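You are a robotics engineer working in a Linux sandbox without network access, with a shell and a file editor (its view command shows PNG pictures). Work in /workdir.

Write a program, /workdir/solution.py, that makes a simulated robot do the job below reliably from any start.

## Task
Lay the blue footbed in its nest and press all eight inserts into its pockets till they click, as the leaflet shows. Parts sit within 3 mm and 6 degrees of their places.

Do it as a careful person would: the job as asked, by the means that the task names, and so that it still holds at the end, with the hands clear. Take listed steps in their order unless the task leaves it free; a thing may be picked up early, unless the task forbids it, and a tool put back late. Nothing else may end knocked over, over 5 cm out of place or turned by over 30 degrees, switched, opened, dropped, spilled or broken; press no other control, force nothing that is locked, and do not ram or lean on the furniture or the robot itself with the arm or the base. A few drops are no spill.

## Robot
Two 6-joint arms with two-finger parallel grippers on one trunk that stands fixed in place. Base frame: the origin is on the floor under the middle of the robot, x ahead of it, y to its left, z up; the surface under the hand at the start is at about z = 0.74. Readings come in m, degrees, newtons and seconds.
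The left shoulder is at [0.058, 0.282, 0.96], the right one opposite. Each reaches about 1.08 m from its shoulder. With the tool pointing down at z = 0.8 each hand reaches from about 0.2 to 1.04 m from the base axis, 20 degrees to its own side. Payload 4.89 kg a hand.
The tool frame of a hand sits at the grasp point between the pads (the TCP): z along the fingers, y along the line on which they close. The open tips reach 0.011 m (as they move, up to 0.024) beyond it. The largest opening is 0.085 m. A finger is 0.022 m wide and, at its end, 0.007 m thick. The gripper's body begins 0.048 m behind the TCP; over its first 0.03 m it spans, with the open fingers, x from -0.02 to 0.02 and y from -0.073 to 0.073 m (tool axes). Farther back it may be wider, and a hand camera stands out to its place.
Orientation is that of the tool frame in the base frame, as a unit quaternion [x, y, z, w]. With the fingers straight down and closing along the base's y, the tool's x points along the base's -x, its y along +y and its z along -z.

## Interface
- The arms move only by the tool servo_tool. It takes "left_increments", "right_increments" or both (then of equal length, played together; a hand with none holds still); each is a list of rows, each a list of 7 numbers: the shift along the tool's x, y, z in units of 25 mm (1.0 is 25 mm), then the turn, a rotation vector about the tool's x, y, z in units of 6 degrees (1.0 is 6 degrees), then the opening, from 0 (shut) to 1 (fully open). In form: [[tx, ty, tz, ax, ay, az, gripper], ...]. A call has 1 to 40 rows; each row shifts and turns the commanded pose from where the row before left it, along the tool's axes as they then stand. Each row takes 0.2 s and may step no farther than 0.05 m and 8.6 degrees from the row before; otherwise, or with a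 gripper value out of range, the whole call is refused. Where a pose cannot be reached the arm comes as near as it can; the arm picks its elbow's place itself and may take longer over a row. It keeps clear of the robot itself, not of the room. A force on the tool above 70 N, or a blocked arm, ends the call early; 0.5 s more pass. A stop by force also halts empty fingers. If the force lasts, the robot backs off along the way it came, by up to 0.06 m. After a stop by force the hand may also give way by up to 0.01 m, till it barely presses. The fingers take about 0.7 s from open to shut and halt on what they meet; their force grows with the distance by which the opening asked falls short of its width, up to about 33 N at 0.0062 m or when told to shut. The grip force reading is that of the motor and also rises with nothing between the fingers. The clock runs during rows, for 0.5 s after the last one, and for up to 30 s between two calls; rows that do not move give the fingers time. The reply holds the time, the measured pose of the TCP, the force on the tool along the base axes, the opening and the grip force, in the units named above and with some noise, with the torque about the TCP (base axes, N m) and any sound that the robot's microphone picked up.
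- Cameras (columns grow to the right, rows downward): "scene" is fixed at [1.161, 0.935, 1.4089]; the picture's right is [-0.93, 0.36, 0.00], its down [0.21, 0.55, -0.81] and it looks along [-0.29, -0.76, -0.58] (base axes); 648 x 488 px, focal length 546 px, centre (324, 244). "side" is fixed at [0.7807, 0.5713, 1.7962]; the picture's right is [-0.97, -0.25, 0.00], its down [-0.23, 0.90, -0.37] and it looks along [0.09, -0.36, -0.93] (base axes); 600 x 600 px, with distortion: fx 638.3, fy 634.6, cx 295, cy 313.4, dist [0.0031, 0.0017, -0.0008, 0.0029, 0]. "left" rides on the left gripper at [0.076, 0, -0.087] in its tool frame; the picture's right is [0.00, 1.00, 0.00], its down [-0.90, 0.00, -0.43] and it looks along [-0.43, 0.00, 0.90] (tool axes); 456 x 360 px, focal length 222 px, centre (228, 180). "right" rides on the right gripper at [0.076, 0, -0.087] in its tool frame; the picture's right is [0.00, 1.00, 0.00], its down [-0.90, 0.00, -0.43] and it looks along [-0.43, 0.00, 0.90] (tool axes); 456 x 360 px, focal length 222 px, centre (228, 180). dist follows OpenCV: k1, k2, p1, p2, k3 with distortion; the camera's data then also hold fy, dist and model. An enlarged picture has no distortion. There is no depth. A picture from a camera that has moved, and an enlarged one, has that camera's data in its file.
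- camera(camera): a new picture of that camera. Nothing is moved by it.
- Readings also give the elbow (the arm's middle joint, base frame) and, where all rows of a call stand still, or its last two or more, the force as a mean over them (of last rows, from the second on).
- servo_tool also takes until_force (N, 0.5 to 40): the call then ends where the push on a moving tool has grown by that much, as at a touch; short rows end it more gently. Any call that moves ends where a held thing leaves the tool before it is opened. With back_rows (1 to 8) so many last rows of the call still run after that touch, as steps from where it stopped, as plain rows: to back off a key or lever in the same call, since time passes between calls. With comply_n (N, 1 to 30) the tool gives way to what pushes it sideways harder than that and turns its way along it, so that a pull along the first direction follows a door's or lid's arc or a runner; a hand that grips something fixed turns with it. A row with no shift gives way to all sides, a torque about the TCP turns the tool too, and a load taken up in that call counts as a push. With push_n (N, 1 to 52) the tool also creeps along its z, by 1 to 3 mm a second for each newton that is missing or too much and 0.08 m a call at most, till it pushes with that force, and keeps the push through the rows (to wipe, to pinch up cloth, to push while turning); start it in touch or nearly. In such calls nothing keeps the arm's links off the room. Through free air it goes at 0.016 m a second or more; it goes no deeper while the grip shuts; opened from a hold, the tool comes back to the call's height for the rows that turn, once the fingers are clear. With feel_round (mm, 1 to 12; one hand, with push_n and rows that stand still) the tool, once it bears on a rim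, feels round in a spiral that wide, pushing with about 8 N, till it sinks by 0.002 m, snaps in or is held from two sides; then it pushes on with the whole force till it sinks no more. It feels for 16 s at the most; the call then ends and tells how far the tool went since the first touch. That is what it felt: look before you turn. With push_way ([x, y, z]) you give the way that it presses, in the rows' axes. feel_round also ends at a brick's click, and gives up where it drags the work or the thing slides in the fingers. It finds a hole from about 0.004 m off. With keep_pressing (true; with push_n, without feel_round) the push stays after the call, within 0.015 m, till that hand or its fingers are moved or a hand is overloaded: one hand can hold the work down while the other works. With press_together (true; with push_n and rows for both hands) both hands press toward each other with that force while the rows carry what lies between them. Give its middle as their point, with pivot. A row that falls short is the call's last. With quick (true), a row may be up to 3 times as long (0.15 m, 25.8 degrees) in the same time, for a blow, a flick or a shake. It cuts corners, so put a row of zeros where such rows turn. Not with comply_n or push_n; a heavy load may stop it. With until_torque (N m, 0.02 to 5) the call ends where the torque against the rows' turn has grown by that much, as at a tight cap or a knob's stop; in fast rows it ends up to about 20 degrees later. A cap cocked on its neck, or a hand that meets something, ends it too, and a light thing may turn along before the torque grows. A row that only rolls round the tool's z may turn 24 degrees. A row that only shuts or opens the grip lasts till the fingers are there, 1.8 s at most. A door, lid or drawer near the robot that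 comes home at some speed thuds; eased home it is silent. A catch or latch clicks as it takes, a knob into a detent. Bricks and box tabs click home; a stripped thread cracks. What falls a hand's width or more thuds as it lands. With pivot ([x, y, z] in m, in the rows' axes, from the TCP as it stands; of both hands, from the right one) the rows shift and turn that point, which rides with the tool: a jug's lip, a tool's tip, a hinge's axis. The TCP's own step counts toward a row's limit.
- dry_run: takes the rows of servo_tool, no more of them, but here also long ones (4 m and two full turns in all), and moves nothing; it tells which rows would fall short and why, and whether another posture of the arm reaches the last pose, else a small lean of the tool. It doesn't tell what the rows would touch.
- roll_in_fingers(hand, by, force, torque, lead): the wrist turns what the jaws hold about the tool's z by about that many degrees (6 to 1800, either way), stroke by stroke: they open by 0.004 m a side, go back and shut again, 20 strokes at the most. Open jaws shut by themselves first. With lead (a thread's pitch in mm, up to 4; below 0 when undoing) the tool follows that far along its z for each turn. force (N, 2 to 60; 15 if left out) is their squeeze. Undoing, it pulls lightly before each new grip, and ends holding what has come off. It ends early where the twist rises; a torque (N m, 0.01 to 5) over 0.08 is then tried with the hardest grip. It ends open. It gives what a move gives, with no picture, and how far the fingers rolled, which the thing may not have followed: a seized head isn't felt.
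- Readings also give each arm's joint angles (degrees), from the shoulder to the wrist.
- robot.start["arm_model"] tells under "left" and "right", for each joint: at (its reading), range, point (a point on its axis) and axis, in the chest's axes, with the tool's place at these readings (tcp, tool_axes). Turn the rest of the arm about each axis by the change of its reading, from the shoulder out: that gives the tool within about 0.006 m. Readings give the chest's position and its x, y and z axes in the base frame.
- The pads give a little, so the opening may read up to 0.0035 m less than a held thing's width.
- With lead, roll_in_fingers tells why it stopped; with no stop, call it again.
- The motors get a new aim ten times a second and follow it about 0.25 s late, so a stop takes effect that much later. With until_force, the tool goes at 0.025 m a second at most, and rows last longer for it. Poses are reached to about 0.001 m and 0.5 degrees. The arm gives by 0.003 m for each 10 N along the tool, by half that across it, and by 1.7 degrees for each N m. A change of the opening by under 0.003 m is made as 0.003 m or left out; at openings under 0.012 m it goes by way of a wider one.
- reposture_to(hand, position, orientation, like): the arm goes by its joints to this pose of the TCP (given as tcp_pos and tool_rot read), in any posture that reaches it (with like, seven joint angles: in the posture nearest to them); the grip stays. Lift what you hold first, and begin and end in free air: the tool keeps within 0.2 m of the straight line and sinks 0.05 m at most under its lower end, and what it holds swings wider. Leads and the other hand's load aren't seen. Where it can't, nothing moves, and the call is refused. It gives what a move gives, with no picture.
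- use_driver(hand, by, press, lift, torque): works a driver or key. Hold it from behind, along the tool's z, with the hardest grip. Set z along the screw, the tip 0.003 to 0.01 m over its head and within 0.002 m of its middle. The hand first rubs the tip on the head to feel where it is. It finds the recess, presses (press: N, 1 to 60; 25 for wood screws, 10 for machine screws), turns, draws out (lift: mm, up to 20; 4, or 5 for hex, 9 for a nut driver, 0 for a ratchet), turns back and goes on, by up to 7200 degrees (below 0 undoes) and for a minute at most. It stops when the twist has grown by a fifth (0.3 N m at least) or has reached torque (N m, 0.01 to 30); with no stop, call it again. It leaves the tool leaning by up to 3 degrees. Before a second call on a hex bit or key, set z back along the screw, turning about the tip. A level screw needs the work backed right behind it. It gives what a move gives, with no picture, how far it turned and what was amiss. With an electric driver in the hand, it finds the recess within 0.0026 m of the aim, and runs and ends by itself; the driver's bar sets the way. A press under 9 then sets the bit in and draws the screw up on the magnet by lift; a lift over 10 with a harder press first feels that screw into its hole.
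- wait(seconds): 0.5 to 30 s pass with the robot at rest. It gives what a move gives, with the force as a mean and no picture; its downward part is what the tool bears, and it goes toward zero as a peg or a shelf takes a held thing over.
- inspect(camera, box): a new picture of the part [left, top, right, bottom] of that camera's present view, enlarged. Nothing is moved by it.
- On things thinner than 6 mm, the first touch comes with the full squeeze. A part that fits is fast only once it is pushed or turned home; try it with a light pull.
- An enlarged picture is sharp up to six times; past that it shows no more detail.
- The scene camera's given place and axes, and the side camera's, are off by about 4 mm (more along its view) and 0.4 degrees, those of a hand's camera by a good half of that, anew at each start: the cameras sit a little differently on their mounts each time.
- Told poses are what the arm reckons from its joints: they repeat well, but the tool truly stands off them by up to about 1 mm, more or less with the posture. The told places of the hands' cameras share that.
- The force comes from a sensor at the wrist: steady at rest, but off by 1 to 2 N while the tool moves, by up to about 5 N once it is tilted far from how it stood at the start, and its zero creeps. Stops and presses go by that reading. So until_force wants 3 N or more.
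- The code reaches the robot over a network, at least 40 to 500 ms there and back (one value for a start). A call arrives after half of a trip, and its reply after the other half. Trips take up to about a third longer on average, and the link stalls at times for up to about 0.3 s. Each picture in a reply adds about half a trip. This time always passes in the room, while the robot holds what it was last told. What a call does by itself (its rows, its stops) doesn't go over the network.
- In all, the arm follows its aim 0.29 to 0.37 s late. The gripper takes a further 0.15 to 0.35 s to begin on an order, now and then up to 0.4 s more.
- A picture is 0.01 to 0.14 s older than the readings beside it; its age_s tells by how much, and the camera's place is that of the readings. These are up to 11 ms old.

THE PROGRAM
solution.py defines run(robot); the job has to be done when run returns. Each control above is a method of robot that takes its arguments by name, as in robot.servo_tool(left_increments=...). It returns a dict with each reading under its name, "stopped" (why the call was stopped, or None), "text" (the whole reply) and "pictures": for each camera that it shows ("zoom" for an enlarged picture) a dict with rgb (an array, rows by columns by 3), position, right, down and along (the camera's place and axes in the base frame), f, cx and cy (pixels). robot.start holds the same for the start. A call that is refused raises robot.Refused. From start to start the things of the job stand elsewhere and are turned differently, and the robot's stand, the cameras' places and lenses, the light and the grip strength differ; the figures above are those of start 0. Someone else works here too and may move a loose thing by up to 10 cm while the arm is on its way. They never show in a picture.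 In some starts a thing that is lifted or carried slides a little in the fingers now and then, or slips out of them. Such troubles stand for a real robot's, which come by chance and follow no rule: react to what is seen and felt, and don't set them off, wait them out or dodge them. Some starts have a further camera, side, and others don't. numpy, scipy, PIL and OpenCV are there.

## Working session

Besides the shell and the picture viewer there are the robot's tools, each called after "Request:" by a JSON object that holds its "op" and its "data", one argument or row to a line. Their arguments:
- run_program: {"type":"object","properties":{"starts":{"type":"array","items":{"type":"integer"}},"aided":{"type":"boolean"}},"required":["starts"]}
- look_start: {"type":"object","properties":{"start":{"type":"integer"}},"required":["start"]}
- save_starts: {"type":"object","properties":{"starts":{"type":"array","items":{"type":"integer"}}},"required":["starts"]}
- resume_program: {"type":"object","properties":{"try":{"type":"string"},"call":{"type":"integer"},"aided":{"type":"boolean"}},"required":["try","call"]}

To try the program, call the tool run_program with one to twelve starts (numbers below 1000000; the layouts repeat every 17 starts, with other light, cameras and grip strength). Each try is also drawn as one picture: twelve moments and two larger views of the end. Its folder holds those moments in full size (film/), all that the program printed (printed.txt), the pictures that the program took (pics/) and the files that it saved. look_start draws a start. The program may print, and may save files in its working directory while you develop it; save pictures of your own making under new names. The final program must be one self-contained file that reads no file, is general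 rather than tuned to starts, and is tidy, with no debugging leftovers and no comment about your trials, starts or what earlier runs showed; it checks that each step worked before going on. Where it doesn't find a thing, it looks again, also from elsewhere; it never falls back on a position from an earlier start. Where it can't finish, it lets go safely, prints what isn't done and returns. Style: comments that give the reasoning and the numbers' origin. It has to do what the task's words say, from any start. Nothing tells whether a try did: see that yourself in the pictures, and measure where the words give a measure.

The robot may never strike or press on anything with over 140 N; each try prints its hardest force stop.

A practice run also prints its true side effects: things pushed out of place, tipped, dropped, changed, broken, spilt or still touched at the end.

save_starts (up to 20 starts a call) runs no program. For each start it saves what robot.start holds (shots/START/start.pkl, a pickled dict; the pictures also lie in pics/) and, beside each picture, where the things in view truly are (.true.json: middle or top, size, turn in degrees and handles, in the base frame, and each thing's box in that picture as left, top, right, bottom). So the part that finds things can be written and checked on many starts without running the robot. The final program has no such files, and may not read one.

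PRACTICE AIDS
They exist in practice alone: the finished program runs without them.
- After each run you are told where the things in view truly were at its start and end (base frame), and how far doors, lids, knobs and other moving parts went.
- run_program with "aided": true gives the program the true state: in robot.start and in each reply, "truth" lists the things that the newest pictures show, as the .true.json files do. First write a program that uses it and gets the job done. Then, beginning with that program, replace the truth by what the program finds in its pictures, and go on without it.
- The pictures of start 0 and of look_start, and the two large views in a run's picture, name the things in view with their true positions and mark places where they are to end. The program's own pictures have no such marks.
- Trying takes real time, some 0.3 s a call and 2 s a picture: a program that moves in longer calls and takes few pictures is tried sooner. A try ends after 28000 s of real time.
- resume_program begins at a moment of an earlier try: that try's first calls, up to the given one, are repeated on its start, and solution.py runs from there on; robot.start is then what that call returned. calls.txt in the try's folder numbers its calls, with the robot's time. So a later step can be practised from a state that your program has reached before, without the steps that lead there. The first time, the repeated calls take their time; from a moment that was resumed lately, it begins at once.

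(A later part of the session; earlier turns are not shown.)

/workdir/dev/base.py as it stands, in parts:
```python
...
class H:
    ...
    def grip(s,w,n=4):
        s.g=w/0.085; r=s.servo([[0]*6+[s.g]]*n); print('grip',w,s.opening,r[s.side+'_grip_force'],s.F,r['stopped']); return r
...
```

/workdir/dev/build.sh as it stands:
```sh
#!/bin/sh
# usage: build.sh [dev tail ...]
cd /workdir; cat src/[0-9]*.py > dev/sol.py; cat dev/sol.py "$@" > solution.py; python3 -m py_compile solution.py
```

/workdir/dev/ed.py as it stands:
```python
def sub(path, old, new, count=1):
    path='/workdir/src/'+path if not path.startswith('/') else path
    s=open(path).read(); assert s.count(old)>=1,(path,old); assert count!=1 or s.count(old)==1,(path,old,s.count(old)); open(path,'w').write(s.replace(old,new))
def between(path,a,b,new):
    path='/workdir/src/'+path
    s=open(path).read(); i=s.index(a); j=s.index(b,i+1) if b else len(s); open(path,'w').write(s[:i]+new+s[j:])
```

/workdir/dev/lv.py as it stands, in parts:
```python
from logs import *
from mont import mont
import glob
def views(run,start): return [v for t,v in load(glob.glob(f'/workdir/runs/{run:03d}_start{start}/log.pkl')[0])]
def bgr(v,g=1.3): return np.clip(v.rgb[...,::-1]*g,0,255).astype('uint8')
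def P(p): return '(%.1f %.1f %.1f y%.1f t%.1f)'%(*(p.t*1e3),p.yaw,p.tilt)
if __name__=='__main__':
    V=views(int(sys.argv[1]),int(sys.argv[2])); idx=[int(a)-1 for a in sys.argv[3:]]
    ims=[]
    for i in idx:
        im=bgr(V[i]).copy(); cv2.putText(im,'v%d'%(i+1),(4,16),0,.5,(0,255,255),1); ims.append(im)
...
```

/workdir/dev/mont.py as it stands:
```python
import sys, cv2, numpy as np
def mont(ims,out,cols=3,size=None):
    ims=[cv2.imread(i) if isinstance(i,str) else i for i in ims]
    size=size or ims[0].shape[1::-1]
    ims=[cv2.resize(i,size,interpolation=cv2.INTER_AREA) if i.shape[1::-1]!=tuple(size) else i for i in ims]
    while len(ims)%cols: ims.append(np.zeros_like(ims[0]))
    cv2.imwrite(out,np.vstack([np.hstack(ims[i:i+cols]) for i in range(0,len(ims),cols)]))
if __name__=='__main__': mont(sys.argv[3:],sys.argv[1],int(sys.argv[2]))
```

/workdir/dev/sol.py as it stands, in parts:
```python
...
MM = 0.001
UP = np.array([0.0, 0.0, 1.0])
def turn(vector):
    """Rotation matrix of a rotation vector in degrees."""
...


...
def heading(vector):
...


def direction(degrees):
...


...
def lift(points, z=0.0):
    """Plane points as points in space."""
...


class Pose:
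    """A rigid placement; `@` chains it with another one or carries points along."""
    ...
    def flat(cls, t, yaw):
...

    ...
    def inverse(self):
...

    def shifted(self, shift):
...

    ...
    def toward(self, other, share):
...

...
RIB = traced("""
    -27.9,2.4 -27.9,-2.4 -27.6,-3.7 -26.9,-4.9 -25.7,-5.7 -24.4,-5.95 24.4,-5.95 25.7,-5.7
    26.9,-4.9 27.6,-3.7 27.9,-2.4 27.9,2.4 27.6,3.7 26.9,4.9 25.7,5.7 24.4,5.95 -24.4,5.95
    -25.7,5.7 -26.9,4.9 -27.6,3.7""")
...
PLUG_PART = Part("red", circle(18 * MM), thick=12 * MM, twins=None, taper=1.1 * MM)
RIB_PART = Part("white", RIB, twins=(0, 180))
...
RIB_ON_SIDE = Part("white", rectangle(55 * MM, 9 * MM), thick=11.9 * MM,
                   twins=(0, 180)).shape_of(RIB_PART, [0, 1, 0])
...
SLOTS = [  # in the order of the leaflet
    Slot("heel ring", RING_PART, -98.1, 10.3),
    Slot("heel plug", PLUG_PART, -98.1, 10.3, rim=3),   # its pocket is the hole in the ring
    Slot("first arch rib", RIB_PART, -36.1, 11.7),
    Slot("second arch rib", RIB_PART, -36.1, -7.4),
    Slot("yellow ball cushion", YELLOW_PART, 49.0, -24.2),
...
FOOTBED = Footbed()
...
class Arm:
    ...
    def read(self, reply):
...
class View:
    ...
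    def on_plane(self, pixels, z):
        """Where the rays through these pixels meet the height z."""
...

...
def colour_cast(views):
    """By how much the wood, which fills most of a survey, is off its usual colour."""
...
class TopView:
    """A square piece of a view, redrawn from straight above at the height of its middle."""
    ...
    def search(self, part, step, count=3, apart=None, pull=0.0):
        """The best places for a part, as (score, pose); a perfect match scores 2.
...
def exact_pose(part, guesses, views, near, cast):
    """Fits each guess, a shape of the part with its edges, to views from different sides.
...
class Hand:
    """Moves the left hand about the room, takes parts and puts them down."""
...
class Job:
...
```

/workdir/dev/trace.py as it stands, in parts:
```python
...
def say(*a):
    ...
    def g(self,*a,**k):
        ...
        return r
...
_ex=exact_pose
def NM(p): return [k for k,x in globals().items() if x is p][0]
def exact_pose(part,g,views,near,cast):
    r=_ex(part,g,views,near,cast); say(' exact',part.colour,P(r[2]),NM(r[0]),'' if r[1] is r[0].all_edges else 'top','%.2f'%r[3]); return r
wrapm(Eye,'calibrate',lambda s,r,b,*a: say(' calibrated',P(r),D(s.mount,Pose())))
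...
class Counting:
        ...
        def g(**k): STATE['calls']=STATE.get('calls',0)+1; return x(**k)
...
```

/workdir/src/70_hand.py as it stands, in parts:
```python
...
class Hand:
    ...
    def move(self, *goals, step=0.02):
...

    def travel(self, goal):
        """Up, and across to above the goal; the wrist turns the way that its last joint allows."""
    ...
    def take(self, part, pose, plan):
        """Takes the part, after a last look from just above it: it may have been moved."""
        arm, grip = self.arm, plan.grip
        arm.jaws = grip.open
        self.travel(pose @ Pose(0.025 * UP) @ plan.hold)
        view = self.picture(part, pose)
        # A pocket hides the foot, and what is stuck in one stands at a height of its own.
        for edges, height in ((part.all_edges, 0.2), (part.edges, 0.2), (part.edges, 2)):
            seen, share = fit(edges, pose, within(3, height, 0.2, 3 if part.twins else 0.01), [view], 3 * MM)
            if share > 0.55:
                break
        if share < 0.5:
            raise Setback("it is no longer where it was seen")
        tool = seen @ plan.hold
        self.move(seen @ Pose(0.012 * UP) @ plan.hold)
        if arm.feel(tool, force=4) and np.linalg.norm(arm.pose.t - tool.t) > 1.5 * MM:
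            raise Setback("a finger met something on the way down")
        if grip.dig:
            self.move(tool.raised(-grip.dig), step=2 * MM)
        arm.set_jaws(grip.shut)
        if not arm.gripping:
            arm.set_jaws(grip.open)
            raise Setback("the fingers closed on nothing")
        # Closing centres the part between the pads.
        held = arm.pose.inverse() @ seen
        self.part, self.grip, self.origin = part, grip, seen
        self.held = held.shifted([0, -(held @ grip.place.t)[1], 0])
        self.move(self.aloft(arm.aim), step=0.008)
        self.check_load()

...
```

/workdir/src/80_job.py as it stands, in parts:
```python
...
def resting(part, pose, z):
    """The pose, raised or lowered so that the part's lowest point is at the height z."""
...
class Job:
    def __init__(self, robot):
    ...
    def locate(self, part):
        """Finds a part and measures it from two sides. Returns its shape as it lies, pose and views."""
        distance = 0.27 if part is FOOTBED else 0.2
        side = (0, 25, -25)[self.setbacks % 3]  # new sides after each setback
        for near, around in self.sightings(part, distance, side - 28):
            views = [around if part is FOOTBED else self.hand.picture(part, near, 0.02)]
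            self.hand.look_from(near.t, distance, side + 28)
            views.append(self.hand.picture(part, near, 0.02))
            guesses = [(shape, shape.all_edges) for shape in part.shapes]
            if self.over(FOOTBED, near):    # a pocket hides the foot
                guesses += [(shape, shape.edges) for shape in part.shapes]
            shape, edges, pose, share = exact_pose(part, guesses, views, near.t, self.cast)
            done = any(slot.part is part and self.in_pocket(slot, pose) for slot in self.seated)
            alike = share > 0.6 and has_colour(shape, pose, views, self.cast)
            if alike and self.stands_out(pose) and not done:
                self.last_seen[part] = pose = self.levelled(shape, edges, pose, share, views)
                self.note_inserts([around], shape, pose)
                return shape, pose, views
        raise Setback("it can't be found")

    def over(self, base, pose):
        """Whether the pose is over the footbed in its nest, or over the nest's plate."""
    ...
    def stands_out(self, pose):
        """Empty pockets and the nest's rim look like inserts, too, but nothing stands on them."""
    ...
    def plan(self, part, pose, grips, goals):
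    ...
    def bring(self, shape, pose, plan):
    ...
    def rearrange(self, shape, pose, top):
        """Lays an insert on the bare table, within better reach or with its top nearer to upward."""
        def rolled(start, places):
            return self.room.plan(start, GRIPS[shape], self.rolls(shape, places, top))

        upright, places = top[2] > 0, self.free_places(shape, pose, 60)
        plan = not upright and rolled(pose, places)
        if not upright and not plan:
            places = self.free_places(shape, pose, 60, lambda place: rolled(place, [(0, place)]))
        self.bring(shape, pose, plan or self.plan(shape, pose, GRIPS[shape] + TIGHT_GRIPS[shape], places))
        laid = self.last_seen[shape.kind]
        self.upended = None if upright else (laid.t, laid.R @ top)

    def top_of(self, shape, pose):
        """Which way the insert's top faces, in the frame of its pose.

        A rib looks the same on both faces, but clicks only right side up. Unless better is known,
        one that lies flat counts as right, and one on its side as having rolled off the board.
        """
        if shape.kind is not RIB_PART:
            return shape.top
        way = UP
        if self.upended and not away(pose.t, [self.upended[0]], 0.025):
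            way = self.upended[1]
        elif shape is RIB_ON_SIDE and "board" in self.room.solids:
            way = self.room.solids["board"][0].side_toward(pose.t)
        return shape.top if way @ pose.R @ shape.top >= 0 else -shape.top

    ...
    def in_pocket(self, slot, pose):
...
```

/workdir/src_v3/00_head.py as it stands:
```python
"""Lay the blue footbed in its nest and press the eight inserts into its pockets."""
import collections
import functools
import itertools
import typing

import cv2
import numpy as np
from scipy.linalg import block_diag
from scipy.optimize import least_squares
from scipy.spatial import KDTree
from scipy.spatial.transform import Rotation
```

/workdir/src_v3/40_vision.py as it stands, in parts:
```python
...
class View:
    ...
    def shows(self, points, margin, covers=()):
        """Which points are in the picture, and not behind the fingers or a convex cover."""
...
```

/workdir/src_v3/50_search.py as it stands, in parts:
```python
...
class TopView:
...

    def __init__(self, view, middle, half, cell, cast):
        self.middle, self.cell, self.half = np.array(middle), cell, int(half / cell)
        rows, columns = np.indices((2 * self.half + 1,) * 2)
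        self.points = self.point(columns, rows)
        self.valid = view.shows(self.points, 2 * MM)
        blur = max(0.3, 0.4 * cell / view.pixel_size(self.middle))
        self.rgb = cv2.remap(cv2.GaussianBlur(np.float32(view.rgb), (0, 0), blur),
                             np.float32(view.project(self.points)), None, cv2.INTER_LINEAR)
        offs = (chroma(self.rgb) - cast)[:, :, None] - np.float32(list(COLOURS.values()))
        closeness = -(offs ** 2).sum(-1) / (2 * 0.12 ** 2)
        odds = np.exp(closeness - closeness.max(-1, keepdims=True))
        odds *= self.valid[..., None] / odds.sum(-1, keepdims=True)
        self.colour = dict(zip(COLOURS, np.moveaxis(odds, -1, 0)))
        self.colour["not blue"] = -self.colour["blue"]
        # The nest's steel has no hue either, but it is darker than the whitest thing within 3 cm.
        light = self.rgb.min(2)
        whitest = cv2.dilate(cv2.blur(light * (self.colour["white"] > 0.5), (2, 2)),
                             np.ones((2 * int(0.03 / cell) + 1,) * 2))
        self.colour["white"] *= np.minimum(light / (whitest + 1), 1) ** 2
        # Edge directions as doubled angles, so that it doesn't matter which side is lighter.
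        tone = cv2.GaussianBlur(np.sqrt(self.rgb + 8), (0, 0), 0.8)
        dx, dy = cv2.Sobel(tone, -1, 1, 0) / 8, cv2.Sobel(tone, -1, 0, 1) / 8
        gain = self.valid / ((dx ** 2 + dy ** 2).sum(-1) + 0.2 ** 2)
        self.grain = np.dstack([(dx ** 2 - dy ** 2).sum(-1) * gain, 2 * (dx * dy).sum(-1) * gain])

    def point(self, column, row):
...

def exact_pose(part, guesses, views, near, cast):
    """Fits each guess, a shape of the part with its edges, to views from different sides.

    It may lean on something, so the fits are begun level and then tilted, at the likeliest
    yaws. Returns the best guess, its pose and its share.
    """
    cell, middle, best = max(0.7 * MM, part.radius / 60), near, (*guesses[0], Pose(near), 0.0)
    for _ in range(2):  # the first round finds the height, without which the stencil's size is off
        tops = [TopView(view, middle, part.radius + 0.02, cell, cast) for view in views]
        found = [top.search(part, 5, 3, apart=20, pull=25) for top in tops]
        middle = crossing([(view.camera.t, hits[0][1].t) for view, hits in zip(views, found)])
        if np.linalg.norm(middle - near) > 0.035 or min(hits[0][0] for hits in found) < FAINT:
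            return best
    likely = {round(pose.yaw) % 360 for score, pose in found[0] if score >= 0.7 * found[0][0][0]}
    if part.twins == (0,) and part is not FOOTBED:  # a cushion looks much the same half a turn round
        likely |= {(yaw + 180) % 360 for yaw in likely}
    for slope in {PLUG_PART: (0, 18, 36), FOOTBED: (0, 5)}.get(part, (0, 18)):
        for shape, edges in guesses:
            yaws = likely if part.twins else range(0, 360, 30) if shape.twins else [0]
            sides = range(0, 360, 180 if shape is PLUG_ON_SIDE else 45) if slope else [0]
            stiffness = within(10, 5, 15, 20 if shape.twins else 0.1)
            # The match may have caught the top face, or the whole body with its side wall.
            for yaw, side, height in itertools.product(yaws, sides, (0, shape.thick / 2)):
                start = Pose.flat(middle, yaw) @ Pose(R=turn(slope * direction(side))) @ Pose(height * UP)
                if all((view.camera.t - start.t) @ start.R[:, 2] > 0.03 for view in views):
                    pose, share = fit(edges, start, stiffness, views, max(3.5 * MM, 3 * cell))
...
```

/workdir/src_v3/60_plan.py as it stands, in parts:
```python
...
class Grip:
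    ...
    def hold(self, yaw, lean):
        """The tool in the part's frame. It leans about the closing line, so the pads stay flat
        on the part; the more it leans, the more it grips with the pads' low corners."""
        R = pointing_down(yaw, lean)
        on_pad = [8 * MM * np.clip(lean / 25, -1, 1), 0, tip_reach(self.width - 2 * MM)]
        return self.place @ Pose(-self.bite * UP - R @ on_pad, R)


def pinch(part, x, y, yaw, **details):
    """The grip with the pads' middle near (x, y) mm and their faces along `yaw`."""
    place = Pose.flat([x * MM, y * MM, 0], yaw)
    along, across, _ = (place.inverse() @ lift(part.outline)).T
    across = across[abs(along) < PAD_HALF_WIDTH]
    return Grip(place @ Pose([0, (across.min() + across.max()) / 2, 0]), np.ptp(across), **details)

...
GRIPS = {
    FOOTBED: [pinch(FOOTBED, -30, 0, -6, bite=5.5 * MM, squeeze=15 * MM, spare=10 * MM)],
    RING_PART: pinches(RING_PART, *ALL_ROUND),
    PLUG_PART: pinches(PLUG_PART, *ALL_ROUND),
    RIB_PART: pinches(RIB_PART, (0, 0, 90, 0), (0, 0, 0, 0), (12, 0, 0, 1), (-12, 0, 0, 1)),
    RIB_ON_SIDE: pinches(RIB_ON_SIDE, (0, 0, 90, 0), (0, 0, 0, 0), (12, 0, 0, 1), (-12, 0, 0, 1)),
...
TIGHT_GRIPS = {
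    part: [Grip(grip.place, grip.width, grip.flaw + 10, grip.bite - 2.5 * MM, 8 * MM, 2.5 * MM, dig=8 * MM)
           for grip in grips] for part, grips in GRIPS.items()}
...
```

View /tmp/a.png

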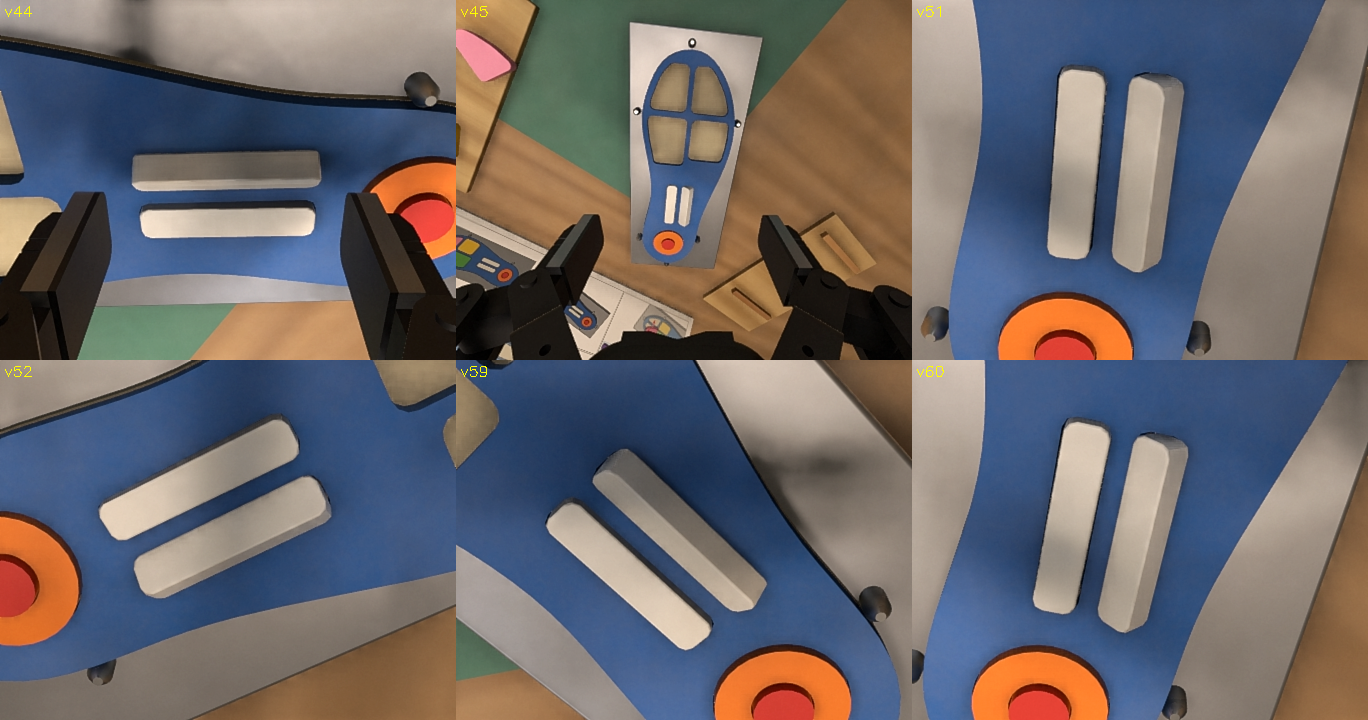

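```bash
cd /workdir/dev && python3 - <<'EOF'
from ed import *
sub('00_head.py','import collections\n','import collections\nimport copy\n')
sub('60_plan.py','''        return self.place @ Pose(-self.bite * UP - R @ on_pad, R)
''','''        return self.place @ Pose(-self.bite * UP - R @ on_pad, R)

    def upright(self, part, pose):
        """The grip, swung about its closing line and the middle of a slanting part until it is upright."""
        x, _, z = UP @ pose.R @ self.place.R
        half, swung = Pose(part.thick / 2 * UP), copy.copy(self)
        swung.place = self.place @ half.inverse() @ Pose(R=turn([0, heading([z, x]), 0])) @ half
        return swung
''')
sub('70_hand.py','''        self.travel(pose @ Pose(0.025 * UP) @ plan.hold)
''','''        back = grip.place.R[:, 2]
        self.travel(pose @ Pose(0.025 * back) @ plan.hold)
''')
sub('70_hand.py','self.move(seen @ Pose(0.012 * UP) @ plan.hold)','self.move(seen @ Pose(0.012 * back) @ plan.hold)')
sub('80_job.py','''        self.bring(shape, pose, plan or self.plan(shape, pose, GRIPS[shape] + TIGHT_GRIPS[shape], places))
        laid = self.last_seen[shape.kind]
        self.upended = None if upright else (laid.t, laid.R @ top)
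''','''        plan = plan or self.plan(shape, pose, GRIPS[shape] + TIGHT_GRIPS[shape], places)
        self.bring(shape, pose, plan or self.unwedging(shape, pose, places))
        laid = self.last_seen[shape.kind]
        self.upended = None if upright else (laid.t, laid.R @ top)

    def unwedging(self, shape, pose, places):
        """The plan for an insert that slants too steeply for the hand to follow, as on a pocket's rim.

        It is taken from straight above, and let go still slanting, but short of its tipping point.
        """
        slant = Pose(R=turn(-pose.yaw * UP) @ pose.R)
        goals = [(cost + 4 * share, resting(shape, place.toward(place @ slant, share), self.room.table + MM))
                 for cost, place in places for share in (0.5, 1)]
        grips = [grip.upright(shape, pose) for grip in GRIPS[shape] + TIGHT_GRIPS[shape]]
        return self.plan(shape, pose, grips, goals)
''')
sub('80_job.py','''        one that lies flat counts as right, and one on its side as having rolled off the board.
''','''        its upper face counts as its top, and one on its side as having rolled off the board.
''')
sub('80_job.py','''        elif shape is RIB_ON_SIDE and "board" in self.room.solids:
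''','''        elif abs(UP @ pose.R @ shape.top) < 0.3 and "board" in self.room.solids:
''')
sub('50_search.py','''    for slope in {PLUG_PART: (0, 18, 36), FOOTBED: (0, 5)}.get(part, (0, 18)):
''','''    for slope in {PLUG_PART: (0, 18, 36), RIB_PART: (0, 18, 36), FOOTBED: (0, 5)}.get(part, (0, 18)):
''')
EOF
cd .. && dev/build.sh dev/trace.py && awk 'length>110' src/*.py; grep -n "exact white" runs/026_start223/trace.txt | cut -c1-120 | sed -n 4,60p
```

```text
123:[160 v52]  exact white (928.6 216.5 764.5 y165.8 t40.1) RIB_PART top 0.96
135:[170 v57]  exact white (923.6 200.4 762.9 y165.3 t0.8) RIB_PART top 0.99
137:[175 v60]  exact white (929.5 218.9 764.5 y0.0 t0.0) RIB_PART  0.00
139:[180 v63]  exact white (900.1 277.0 750.2 y166.2 t4.2) RIB_PART  0.50
140:[187 v67]  exact white (736.5 220.3 752.2 y76.5 t1.8) RIB_ON_SIDE  0.49
141:[192 v70]  exact white (755.1 191.4 749.9 y166.1 t2.7) RIB_ON_SIDE  0.38
142:[197 v73]  exact white (825.9 177.4 753.2 y0.0 t0.0) RIB_PART  0.00
147:[214 v82]  exact white (771.6 189.0 748.9 y166.1 t8.5) RIB_PART  0.37
148:[221 v86]  exact white (863.1 173.4 753.2 y0.0 t0.0) RIB_PART  0.00
149:[228 v90]  exact white (753.0 291.0 755.1 y72.7 t8.0) RIB_ON_SIDE  0.49
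150:[233 v93]  exact white (868.1 286.1 750.3 y166.1 t6.2) RIB_ON_SIDE  0.50
153:[246 v100]  exact white (836.2 174.1 753.4 y164.1 t9.5) RIB_PART  0.32
154:[251 v103]  exact white (918.0 272.4 749.7 y166.2 t4.1) RIB_PART  0.47
155:[256 v106]  exact white (781.1 185.0 751.4 y166.0 t11.2) RIB_ON_SIDE  0.37
156:[263 v110]  exact white (782.5 307.3 751.4 y166.1 t1.1) RIB_ON_SIDE  0.55
157:[268 v113]  exact white (736.0 220.5 752.8 y76.6 t1.9) RIB_ON_SIDE  0.48
158:[273 v116]  exact white (847.5 224.8 758.3 y165.8 t9.2) RIB_ON_SIDE  0.45
159:[280 v120]  exact white (923.6 200.5 762.8 y165.3 t0.3) RIB_PART top 0.98
167:[290 v125]  exact white (923.8 200.2 762.8 y165.3 t0.1) RIB_PART top 0.98
169:[295 v128]  exact white (917.1 211.2 794.0 y165.7 t16.2) RIB_ON_SIDE  0.57
170:[300 v131]  exact white (873.9 283.8 753.0 y166.3 t17.4) RIB_PART  0.43
171:[307 v135]  exact white (803.8 183.3 753.2 y0.0 t0.0) RIB_PART  0.00
172:[312 v138]  exact white (835.9 171.5 751.7 y166.1 t15.1) RIB_ON_SIDE  0.41
173:[319 v142]  exact white (904.9 275.8 750.4 y166.2 t3.8) RIB_PART  0.48
174:[326 v146]  exact white (737.8 219.4 749.9 y75.3 t2.3) RIB_ON_SIDE  0.52
175:[331 v149]  exact white (783.2 305.7 749.9 y166.1 t8.5) RIB_PART  0.51
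176:[336 v152]  exact white (755.9 192.8 750.1 y-14.0 t0.3) RIB_PART  0.42
177:[349 v159]  exact white (801.8 301.1 750.1 y-13.9 t8.7) RIB_PART  0.47
178:[356 v163]  exact white (775.3 186.6 749.9 y166.1 t8.0) RIB_ON_SIDE  0.37
179:[363 v167]  exact white (845.4 178.5 751.8 y-2.6 t19.4) RIB_ON_SIDE  0.44
182:[376 v174]  exact white (754.8 290.0 750.7 y76.8 t2.4) RIB_ON_SIDE  0.49
183:[383 v178]  exact white (737.1 219.7 752.3 y76.5 t1.9) RIB_ON_SIDE  0.41
184:[390 v182]  exact white (243.0 220.7 753.2 y0.0 t0.0) RIB_PART  0.00
192:[400 v187]  exact white (924.1 200.3 763.4 y165.4 t1.1) RIB_PART top 0.98
194:[405 v190]  exact white (928.4 216.5 764.7 y165.8 t40.2) RIB_PART top 0.96
206:[415 v195]  exact white (923.8 200.5 762.9 y165.3 t0.6) RIB_PART top 0.98
208:[420 v198]  exact white (928.2 219.8 764.7 y0.0 t0.0) RIB_PART  0.00
210:[425 v201]  exact white (898.5 277.3 750.6 y166.2 t4.0) RIB_PART  0.51
211:[432 v205]  exact white (775.0 186.7 750.7 y166.0 t6.5) RIB_ON_SIDE  0.36
213:[437 v208]  exact white (872.4 285.0 750.6 y166.1 t6.3) RIB_ON_SIDE  0.49
214:[442 v211]  exact white (907.9 274.9 750.8 y166.2 t4.5) RIB_PART  0.47
215:[449 v215]  exact white (999.6 131.3 749.3 y166.7 t7.7) RIB_ON_SIDE  0.35
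216:[456 v219]  exact white (736.3 220.0 751.6 y76.6 t1.8) RIB_ON_SIDE  0.49
217:[461 v222]  exact white (750.2 288.0 760.4 y77.2 t3.5) RIB_ON_SIDE  0.49
218:[466 v225]  exact white (754.2 193.6 750.9 y166.0 t8.6) RIB_PART  0.44
219:[479 v232]  exact white (806.2 301.4 750.0 y166.1 t1.4) RIB_ON_SIDE  0.53
220:[484 v235]  exact white (847.4 224.9 758.2 y166.0 t9.3) RIB_ON_SIDE  0.46
221:[489 v238]  exact white (876.2 168.2 753.2 y0.0 t0.0) RIB_PART  0.00
222:[496 v242]  exact white (782.7 307.2 750.9 y166.1 t1.2) RIB_ON_SIDE  0.55
223:[503 v246]  exact white (939.1 214.7 753.2 y0.0 t0.0) RIB_PART  0.00
227:[516 v253]  exact white (828.7 176.2 753.2 y0.0 t0.0) RIB_PART  0.00
228:[523 v257]  exact white (736.2 220.5 752.3 y76.6 t1.9) RIB_ON_SIDE  0.48
229:[530 v261]  exact white (269.2 229.3 753.2 y0.0 t0.0) RIB_PART  0.00
237:[541 v266]  exact white (924.0 200.1 762.9 y165.3 t0.1) RIB_PART top 0.98
239:[546 v269]  exact white (916.8 211.3 797.3 y165.7 t24.2) RIB_PART  0.57
240:[551 v272]  exact white (874.0 283.7 754.0 y166.2 t16.9) RIB_PART  0.43
241:[558 v276]  exact white (858.3 175.1 753.2 y0.0 t0.0) RIB_PART  0.00
```

```bash
cd /workdir/dev && cat > t18.py <<'EOF'
from lv import *
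import re,sol
d='/workdir/runs/026_start223'; T=open(d+'/trace.txt').read(); V=views(26,223)
n=int(re.findall(r'v(\d+)\]  room',T)[-1]); cast=colour_cast(V[n-7:n-4])
true=np.array([.9286,.2165,.7645])
for n in (52,60,128,190,198,269):
    vs=V[n-2:n]; near=vs[0].on_plane([vs[0].size/2],.7645)[0]
    part=RIB_PART; g=[(q,q.all_edges) for q in part.shapes]+[(q,q.edges) for q in part.shapes]
    print(n,'near',near*1e3)
    tops=[TopView(v,near,part.radius+.02,.7*MM,cast) for v in vs]
    for t in tops: print('   ',[(round(s,2),P(p)) for s,p in t.search(part,5,3,apart=20,pull=25)])
    r=exact_pose(part,g,vs,near,cast); print('  ->',P(r[2]),[k for k,x in vars(sol).items() if x is r[0]][0],r[3])
EOF
python3 t18.py; python3 lv.py 26 223 59 60 127 128 268 269
```

```text
52 near [928.98 217.5  764.5 ]
    [(1.26, '(929.0 218.9 764.5 y165.0 t0.0)'), (1.58, '(923.4 200.7 764.5 y165.0 t0.0)'), (0.81, '(926.2 208.4 764.5 y145.0 t0.0)')]
    [(1.38, '(929.0 217.5 764.5 y165.0 t0.0)'), (1.53, '(924.1 200.0 764.5 y165.0 t0.0)'), (0.77, '(926.2 208.4 764.5 y145.0 t0.0)')]
  -> (928.5 216.5 764.6 y165.8 t40.1) RIB_PART 0.9622129848667716
60 near [929.12 218.95 764.5 ]
    [(1.62, '(922.8 201.5 764.5 y165.0 t0.0)'), (1.13, '(928.4 219.7 764.5 y165.0 t0.0)'), (0.5, '(928.4 219.7 764.5 y0.0 t0.0)')]
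    [(1.25, '(929.1 218.3 764.5 y165.0 t0.0)'), (1.58, '(923.5 200.1 764.5 y165.0 t0.0)'), (0.62, '(929.1 221.1 764.5 y0.0 t0.0)')]
  -> (921.4 215.6 795.3 y165.8 t21.7) RIB_ON_SIDE 0.7117008896493087
128 near [928.1  217.91 764.5 ]
    [(1.51, '(923.2 201.1 764.5 y165.0 t0.0)'), (1.1, '(928.8 219.3 764.5 y165.0 t0.0)'), (0.76, '(925.3 208.8 764.5 y145.0 t0.0)')]
    [(1.39, '(928.8 217.2 764.5 y165.0 t0.0)'), (1.66, '(923.9 200.4 764.5 y165.0 t0.0)'), (0.88, '(926.0 208.8 764.5 y145.0 t0.0)')]
  -> (928.1 217.9 764.5 y0.0 t0.0) RIB_PART 0.0
190 near [928.41 217.53 764.5 ]
    [(1.27, '(929.1 218.9 764.5 y165.0 t0.0)'), (1.57, '(923.5 200.7 764.5 y165.0 t0.0)'), (0.83, '(925.6 207.7 764.5 y145.0 t0.0)')]
    [(1.38, '(929.1 217.5 764.5 y165.0 t0.0)'), (1.53, '(924.2 200.0 764.5 y165.0 t0.0)'), (0.76, '(926.3 209.1 764.5 y145.0 t0.0)')]
  -> (928.4 216.5 764.8 y165.8 t40.2) RIB_PART 0.9607730758981584
198 near [927.71 219.87 764.5 ]
    [(1.64, '(923.5 201.0 764.5 y165.0 t0.0)'), (1.17, '(929.1 219.9 764.5 y165.0 t0.0)'), (0.48, '(927.7 219.9 764.5 y0.0 t0.0)')]
    [(1.25, '(929.1 218.5 764.5 y165.0 t0.0)'), (1.57, '(923.5 200.3 764.5 y165.0 t0.0)'), (0.63, '(929.1 222.0 764.5 y0.0 t0.0)')]
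  -> (927.7 219.9 764.5 y0.0 t0.0) RIB_PART 0.0
269 near [928.85 218.75 764.5 ]
    [(1.13, '(928.8 219.5 764.5 y165.0 t0.0)'), (1.51, '(923.2 201.3 764.5 y165.0 t0.0)'), (0.76, '(925.3 209.0 764.5 y145.0 t0.0)')]
    [(1.4, '(928.8 216.7 764.5 y165.0 t0.0)'), (1.66, '(923.2 200.6 764.5 y165.0 t0.0)'), (0.88, '(926.0 209.0 764.5 y145.0 t0.0)')]
  -> (918.0 211.0 793.4 y165.8 t16.1) RIB_ON_SIDE 0.5669325798386884
```

View /tmp/a.png

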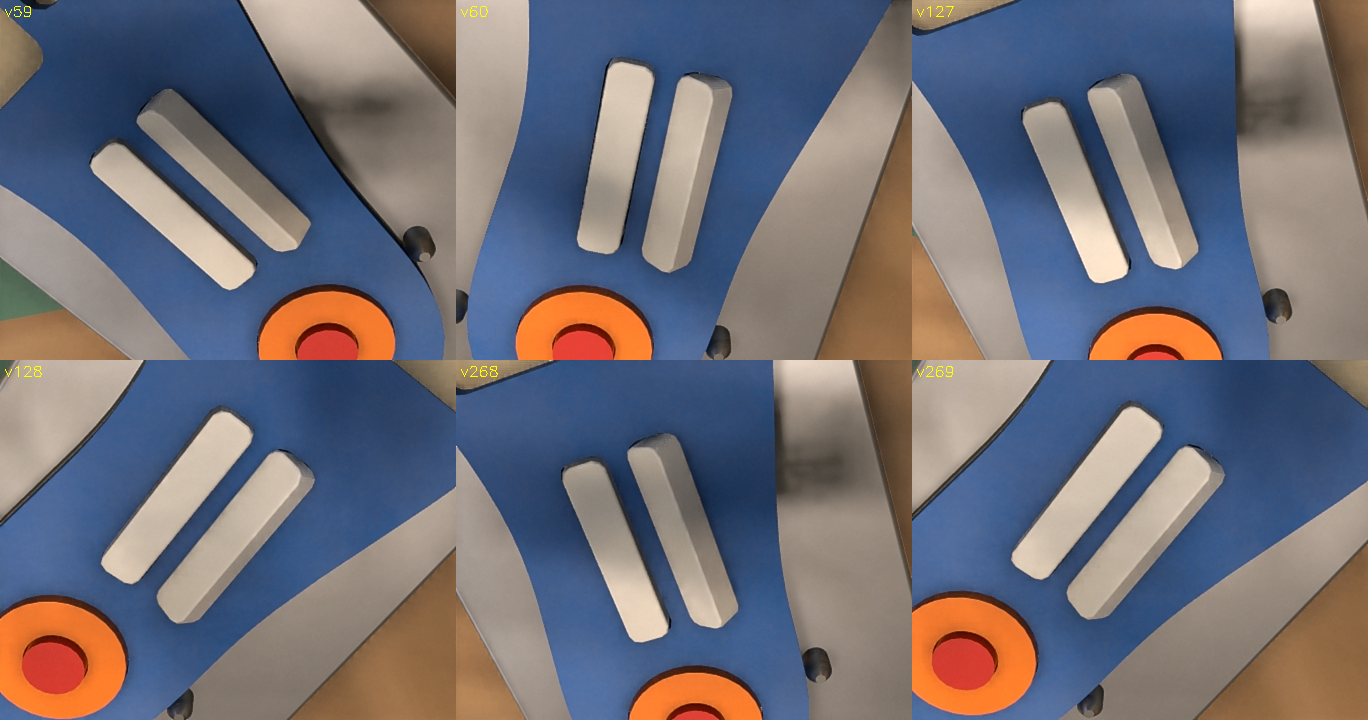

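```bash
cd /workdir/dev && python3 - <<'EOF'
from ed import *
sub('50_search.py','def __init__(self, view, middle, half, cell, cast):','def __init__(self, view, middle, half, cell, cast, covers=()):')
sub('50_search.py','self.valid = view.shows(self.points, 2 * MM)','self.valid = view.shows(self.points, 2 * MM, covers)')
sub('50_search.py','def exact_pose(part, guesses, views, near, cast):','def exact_pose(part, guesses, views, near, cast, covers):')
sub('50_search.py','TopView(view, middle, part.radius + 0.02, cell, cast) for','TopView(view, middle, part.radius + 0.02, cell, cast, covers) for')
sub('50_search.py','''    yaws. Returns the best guess, its pose and its share.''','''    yaws. What lies under the covers is passed over. Returns the best guess, its pose and its share.''')
sub('80_job.py','''        side = (0, 25, -25)[self.setbacks % 3]  # new sides after each setback
''','''        side = (0, 25, -25)[self.setbacks % 3]  # new sides after each setback
        done = [slot for slot in self.seated if slot.part is part]
        covers = [self.bed @ slot.place @ lift(part.outline) for slot in done]
''')
sub('80_job.py','''            shape, edges, pose, share = exact_pose(part, guesses, views, near.t, self.cast)
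            done = any(slot.part is part and self.in_pocket(slot, pose) for slot in self.seated)
''','''            shape, edges, pose, share = exact_pose(part, guesses, views, near.t, self.cast, covers)
''')
sub('80_job.py','''if alike and self.stands_out(pose) and not done:''','''if alike and self.stands_out(pose) and not any(self.in_pocket(slot, pose) for slot in done):''')
sub('/workdir/dev/trace.py','def exact_pose(part,g,views,near,cast):\n    r=_ex(part,g,views,near,cast)','def exact_pose(part,g,views,near,cast,covers):\n    r=_ex(part,g,views,near,cast,covers)')
sub('/workdir/dev/t18.py','r=exact_pose(part,g,vs,near,cast)','r=exact_pose(part,g,vs,near,cast,[Pose.flat([.9236,.2004,.7632],165.6)@lift(RIB)])')
sub('/workdir/dev/t18.py','(52,60,128,190,198,269)','(49,52,57,60,125,128,190,198,269)')
sub('/workdir/dev/t13.py','exact_pose(part,g,vs,near,cast)','exact_pose(part,g,vs,near,cast,())')
EOF
grep -n "def shows" -A18 ../src/40_vision.py | grep -n "column"; cd .. && dev/build.sh dev/trace.py && cd dev && python3 t18.py | grep -v "^    "
```

```text
14:62-            column, row = np.int32(np.clip(pixels, 0, self.size - 1)).T
15:63-            shown &= mask[row, column] == 0
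49 near [923.39 200.39 764.5 ]
  -> (923.9 200.4 763.6 y165.3 t1.1) RIB_PART 0.9827059049301821
52 near [928.98 217.5  764.5 ]
  -> (929.0 217.5 764.5 y0.0 t0.0) RIB_PART 0.0
57 near [922.7  201.36 764.5 ]
  -> (923.6 200.4 762.9 y165.3 t0.8) RIB_PART 0.986483913005365
60 near [929.12 218.95 764.5 ]
  -> (929.1 219.0 764.5 y0.0 t0.0) RIB_PART 0.0
125 near [922.68 200.1  764.5 ]
  -> (923.9 200.2 762.7 y165.3 t0.1) RIB_PART 0.9837794034494594
128 near [928.1  217.91 764.5 ]
  -> (928.1 217.9 764.5 y0.0 t0.0) RIB_PART 0.0
190 near [928.41 217.53 764.5 ]
  -> (928.4 217.5 764.5 y0.0 t0.0) RIB_PART 0.0
198 near [927.71 219.87 764.5 ]
  -> (927.7 219.9 764.5 y0.0 t0.0) RIB_PART 0.0
269 near [928.85 218.75 764.5 ]
  -> (928.8 218.8 764.5 y0.0 t0.0) RIB_PART 0.0
```

```bash
cd /workdir/dev && python3 - <<'EOF'
from ed import *
sub('40_vision.py','column, row = np.int32(np.clip(pixels, 0, self.size - 1)).T\n            shown','column, row = np.moveaxis(np.int32(np.clip(pixels, 0, self.size - 1)), -1, 0)\n            shown')
EOF
cd .. && dev/build.sh dev/trace.py && cd dev && python3 t18.py | grep -v "^    "
```

```text
49 near [923.39 200.39 764.5 ]
  -> (928.3 216.5 764.9 y165.8 t40.1) RIB_PART 0.9542980074847062
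52 near [928.98 217.5  764.5 ]
  -> (928.5 216.5 764.6 y165.8 t40.1) RIB_PART 0.9622129848667716
57 near [922.7  201.36 764.5 ]
  -> (927.8 216.6 764.8 y165.9 t39.6) RIB_PART 0.9607726243910509
60 near [929.12 218.95 764.5 ]
  -> (927.8 216.5 764.8 y165.9 t39.4) RIB_PART 0.9588357822325659
125 near [922.68 200.1  764.5 ]
  -> (928.1 216.4 764.4 y165.9 t39.7) RIB_PART 0.949307202018882
128 near [928.1  217.91 764.5 ]
  -> (928.1 216.6 764.6 y165.9 t39.7) RIB_PART 0.9622189603252094
190 near [928.41 217.53 764.5 ]
  -> (928.4 216.5 764.8 y165.8 t40.2) RIB_PART 0.9607730758981584
198 near [927.71 219.87 764.5 ]
  -> (928.0 216.6 765.0 y165.9 t39.5) RIB_PART 0.9676729386099364
269 near [928.85 218.75 764.5 ]
  -> (928.1 216.5 764.5 y165.9 t39.7) RIB_PART 0.960166884363931
```

```bash
cd /workdir && cat > dev/wedge.py <<'EOF'

# ---- dev: spoil the first entry of some inserts
_enter=Job.enter; _tf=Hand.tool_for; W={'on':None,'done':set()}
def enter(s,slot,place):
    rng=np.random.default_rng(int(abs(s.nest.t[0])*1e6)+SLOTS.index(slot))
    if slot not in W['done'] and slot.part in (RIB_PART,PLUG_PART):
        W['done'].add(slot)
        across=s.bed.R[:,1] if slot.part is RIB_PART else direction(rng.uniform(0,360))
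        W['on']=across*rng.choice([-1,1])*rng.uniform(1.8,3.2)*MM+2*MM*UP; say(' SPOIL',W['on']*1e3)
    try: return _enter(s,slot,place)
    finally: W['on']=None
Job.enter=enter
Hand.tool_for=lambda s,g: _tf(s,g) if W['on'] is None else _tf(s,g.shifted(W['on']))
_low=Hand.lower
def lower(s,g):
    r=_low(s,g)
    return r if W['on'] is None else 0.0
Hand.lower=lower
EOF
dev/build.sh dev/trace.py dev/wedge.py
```

```text
(no output)
```

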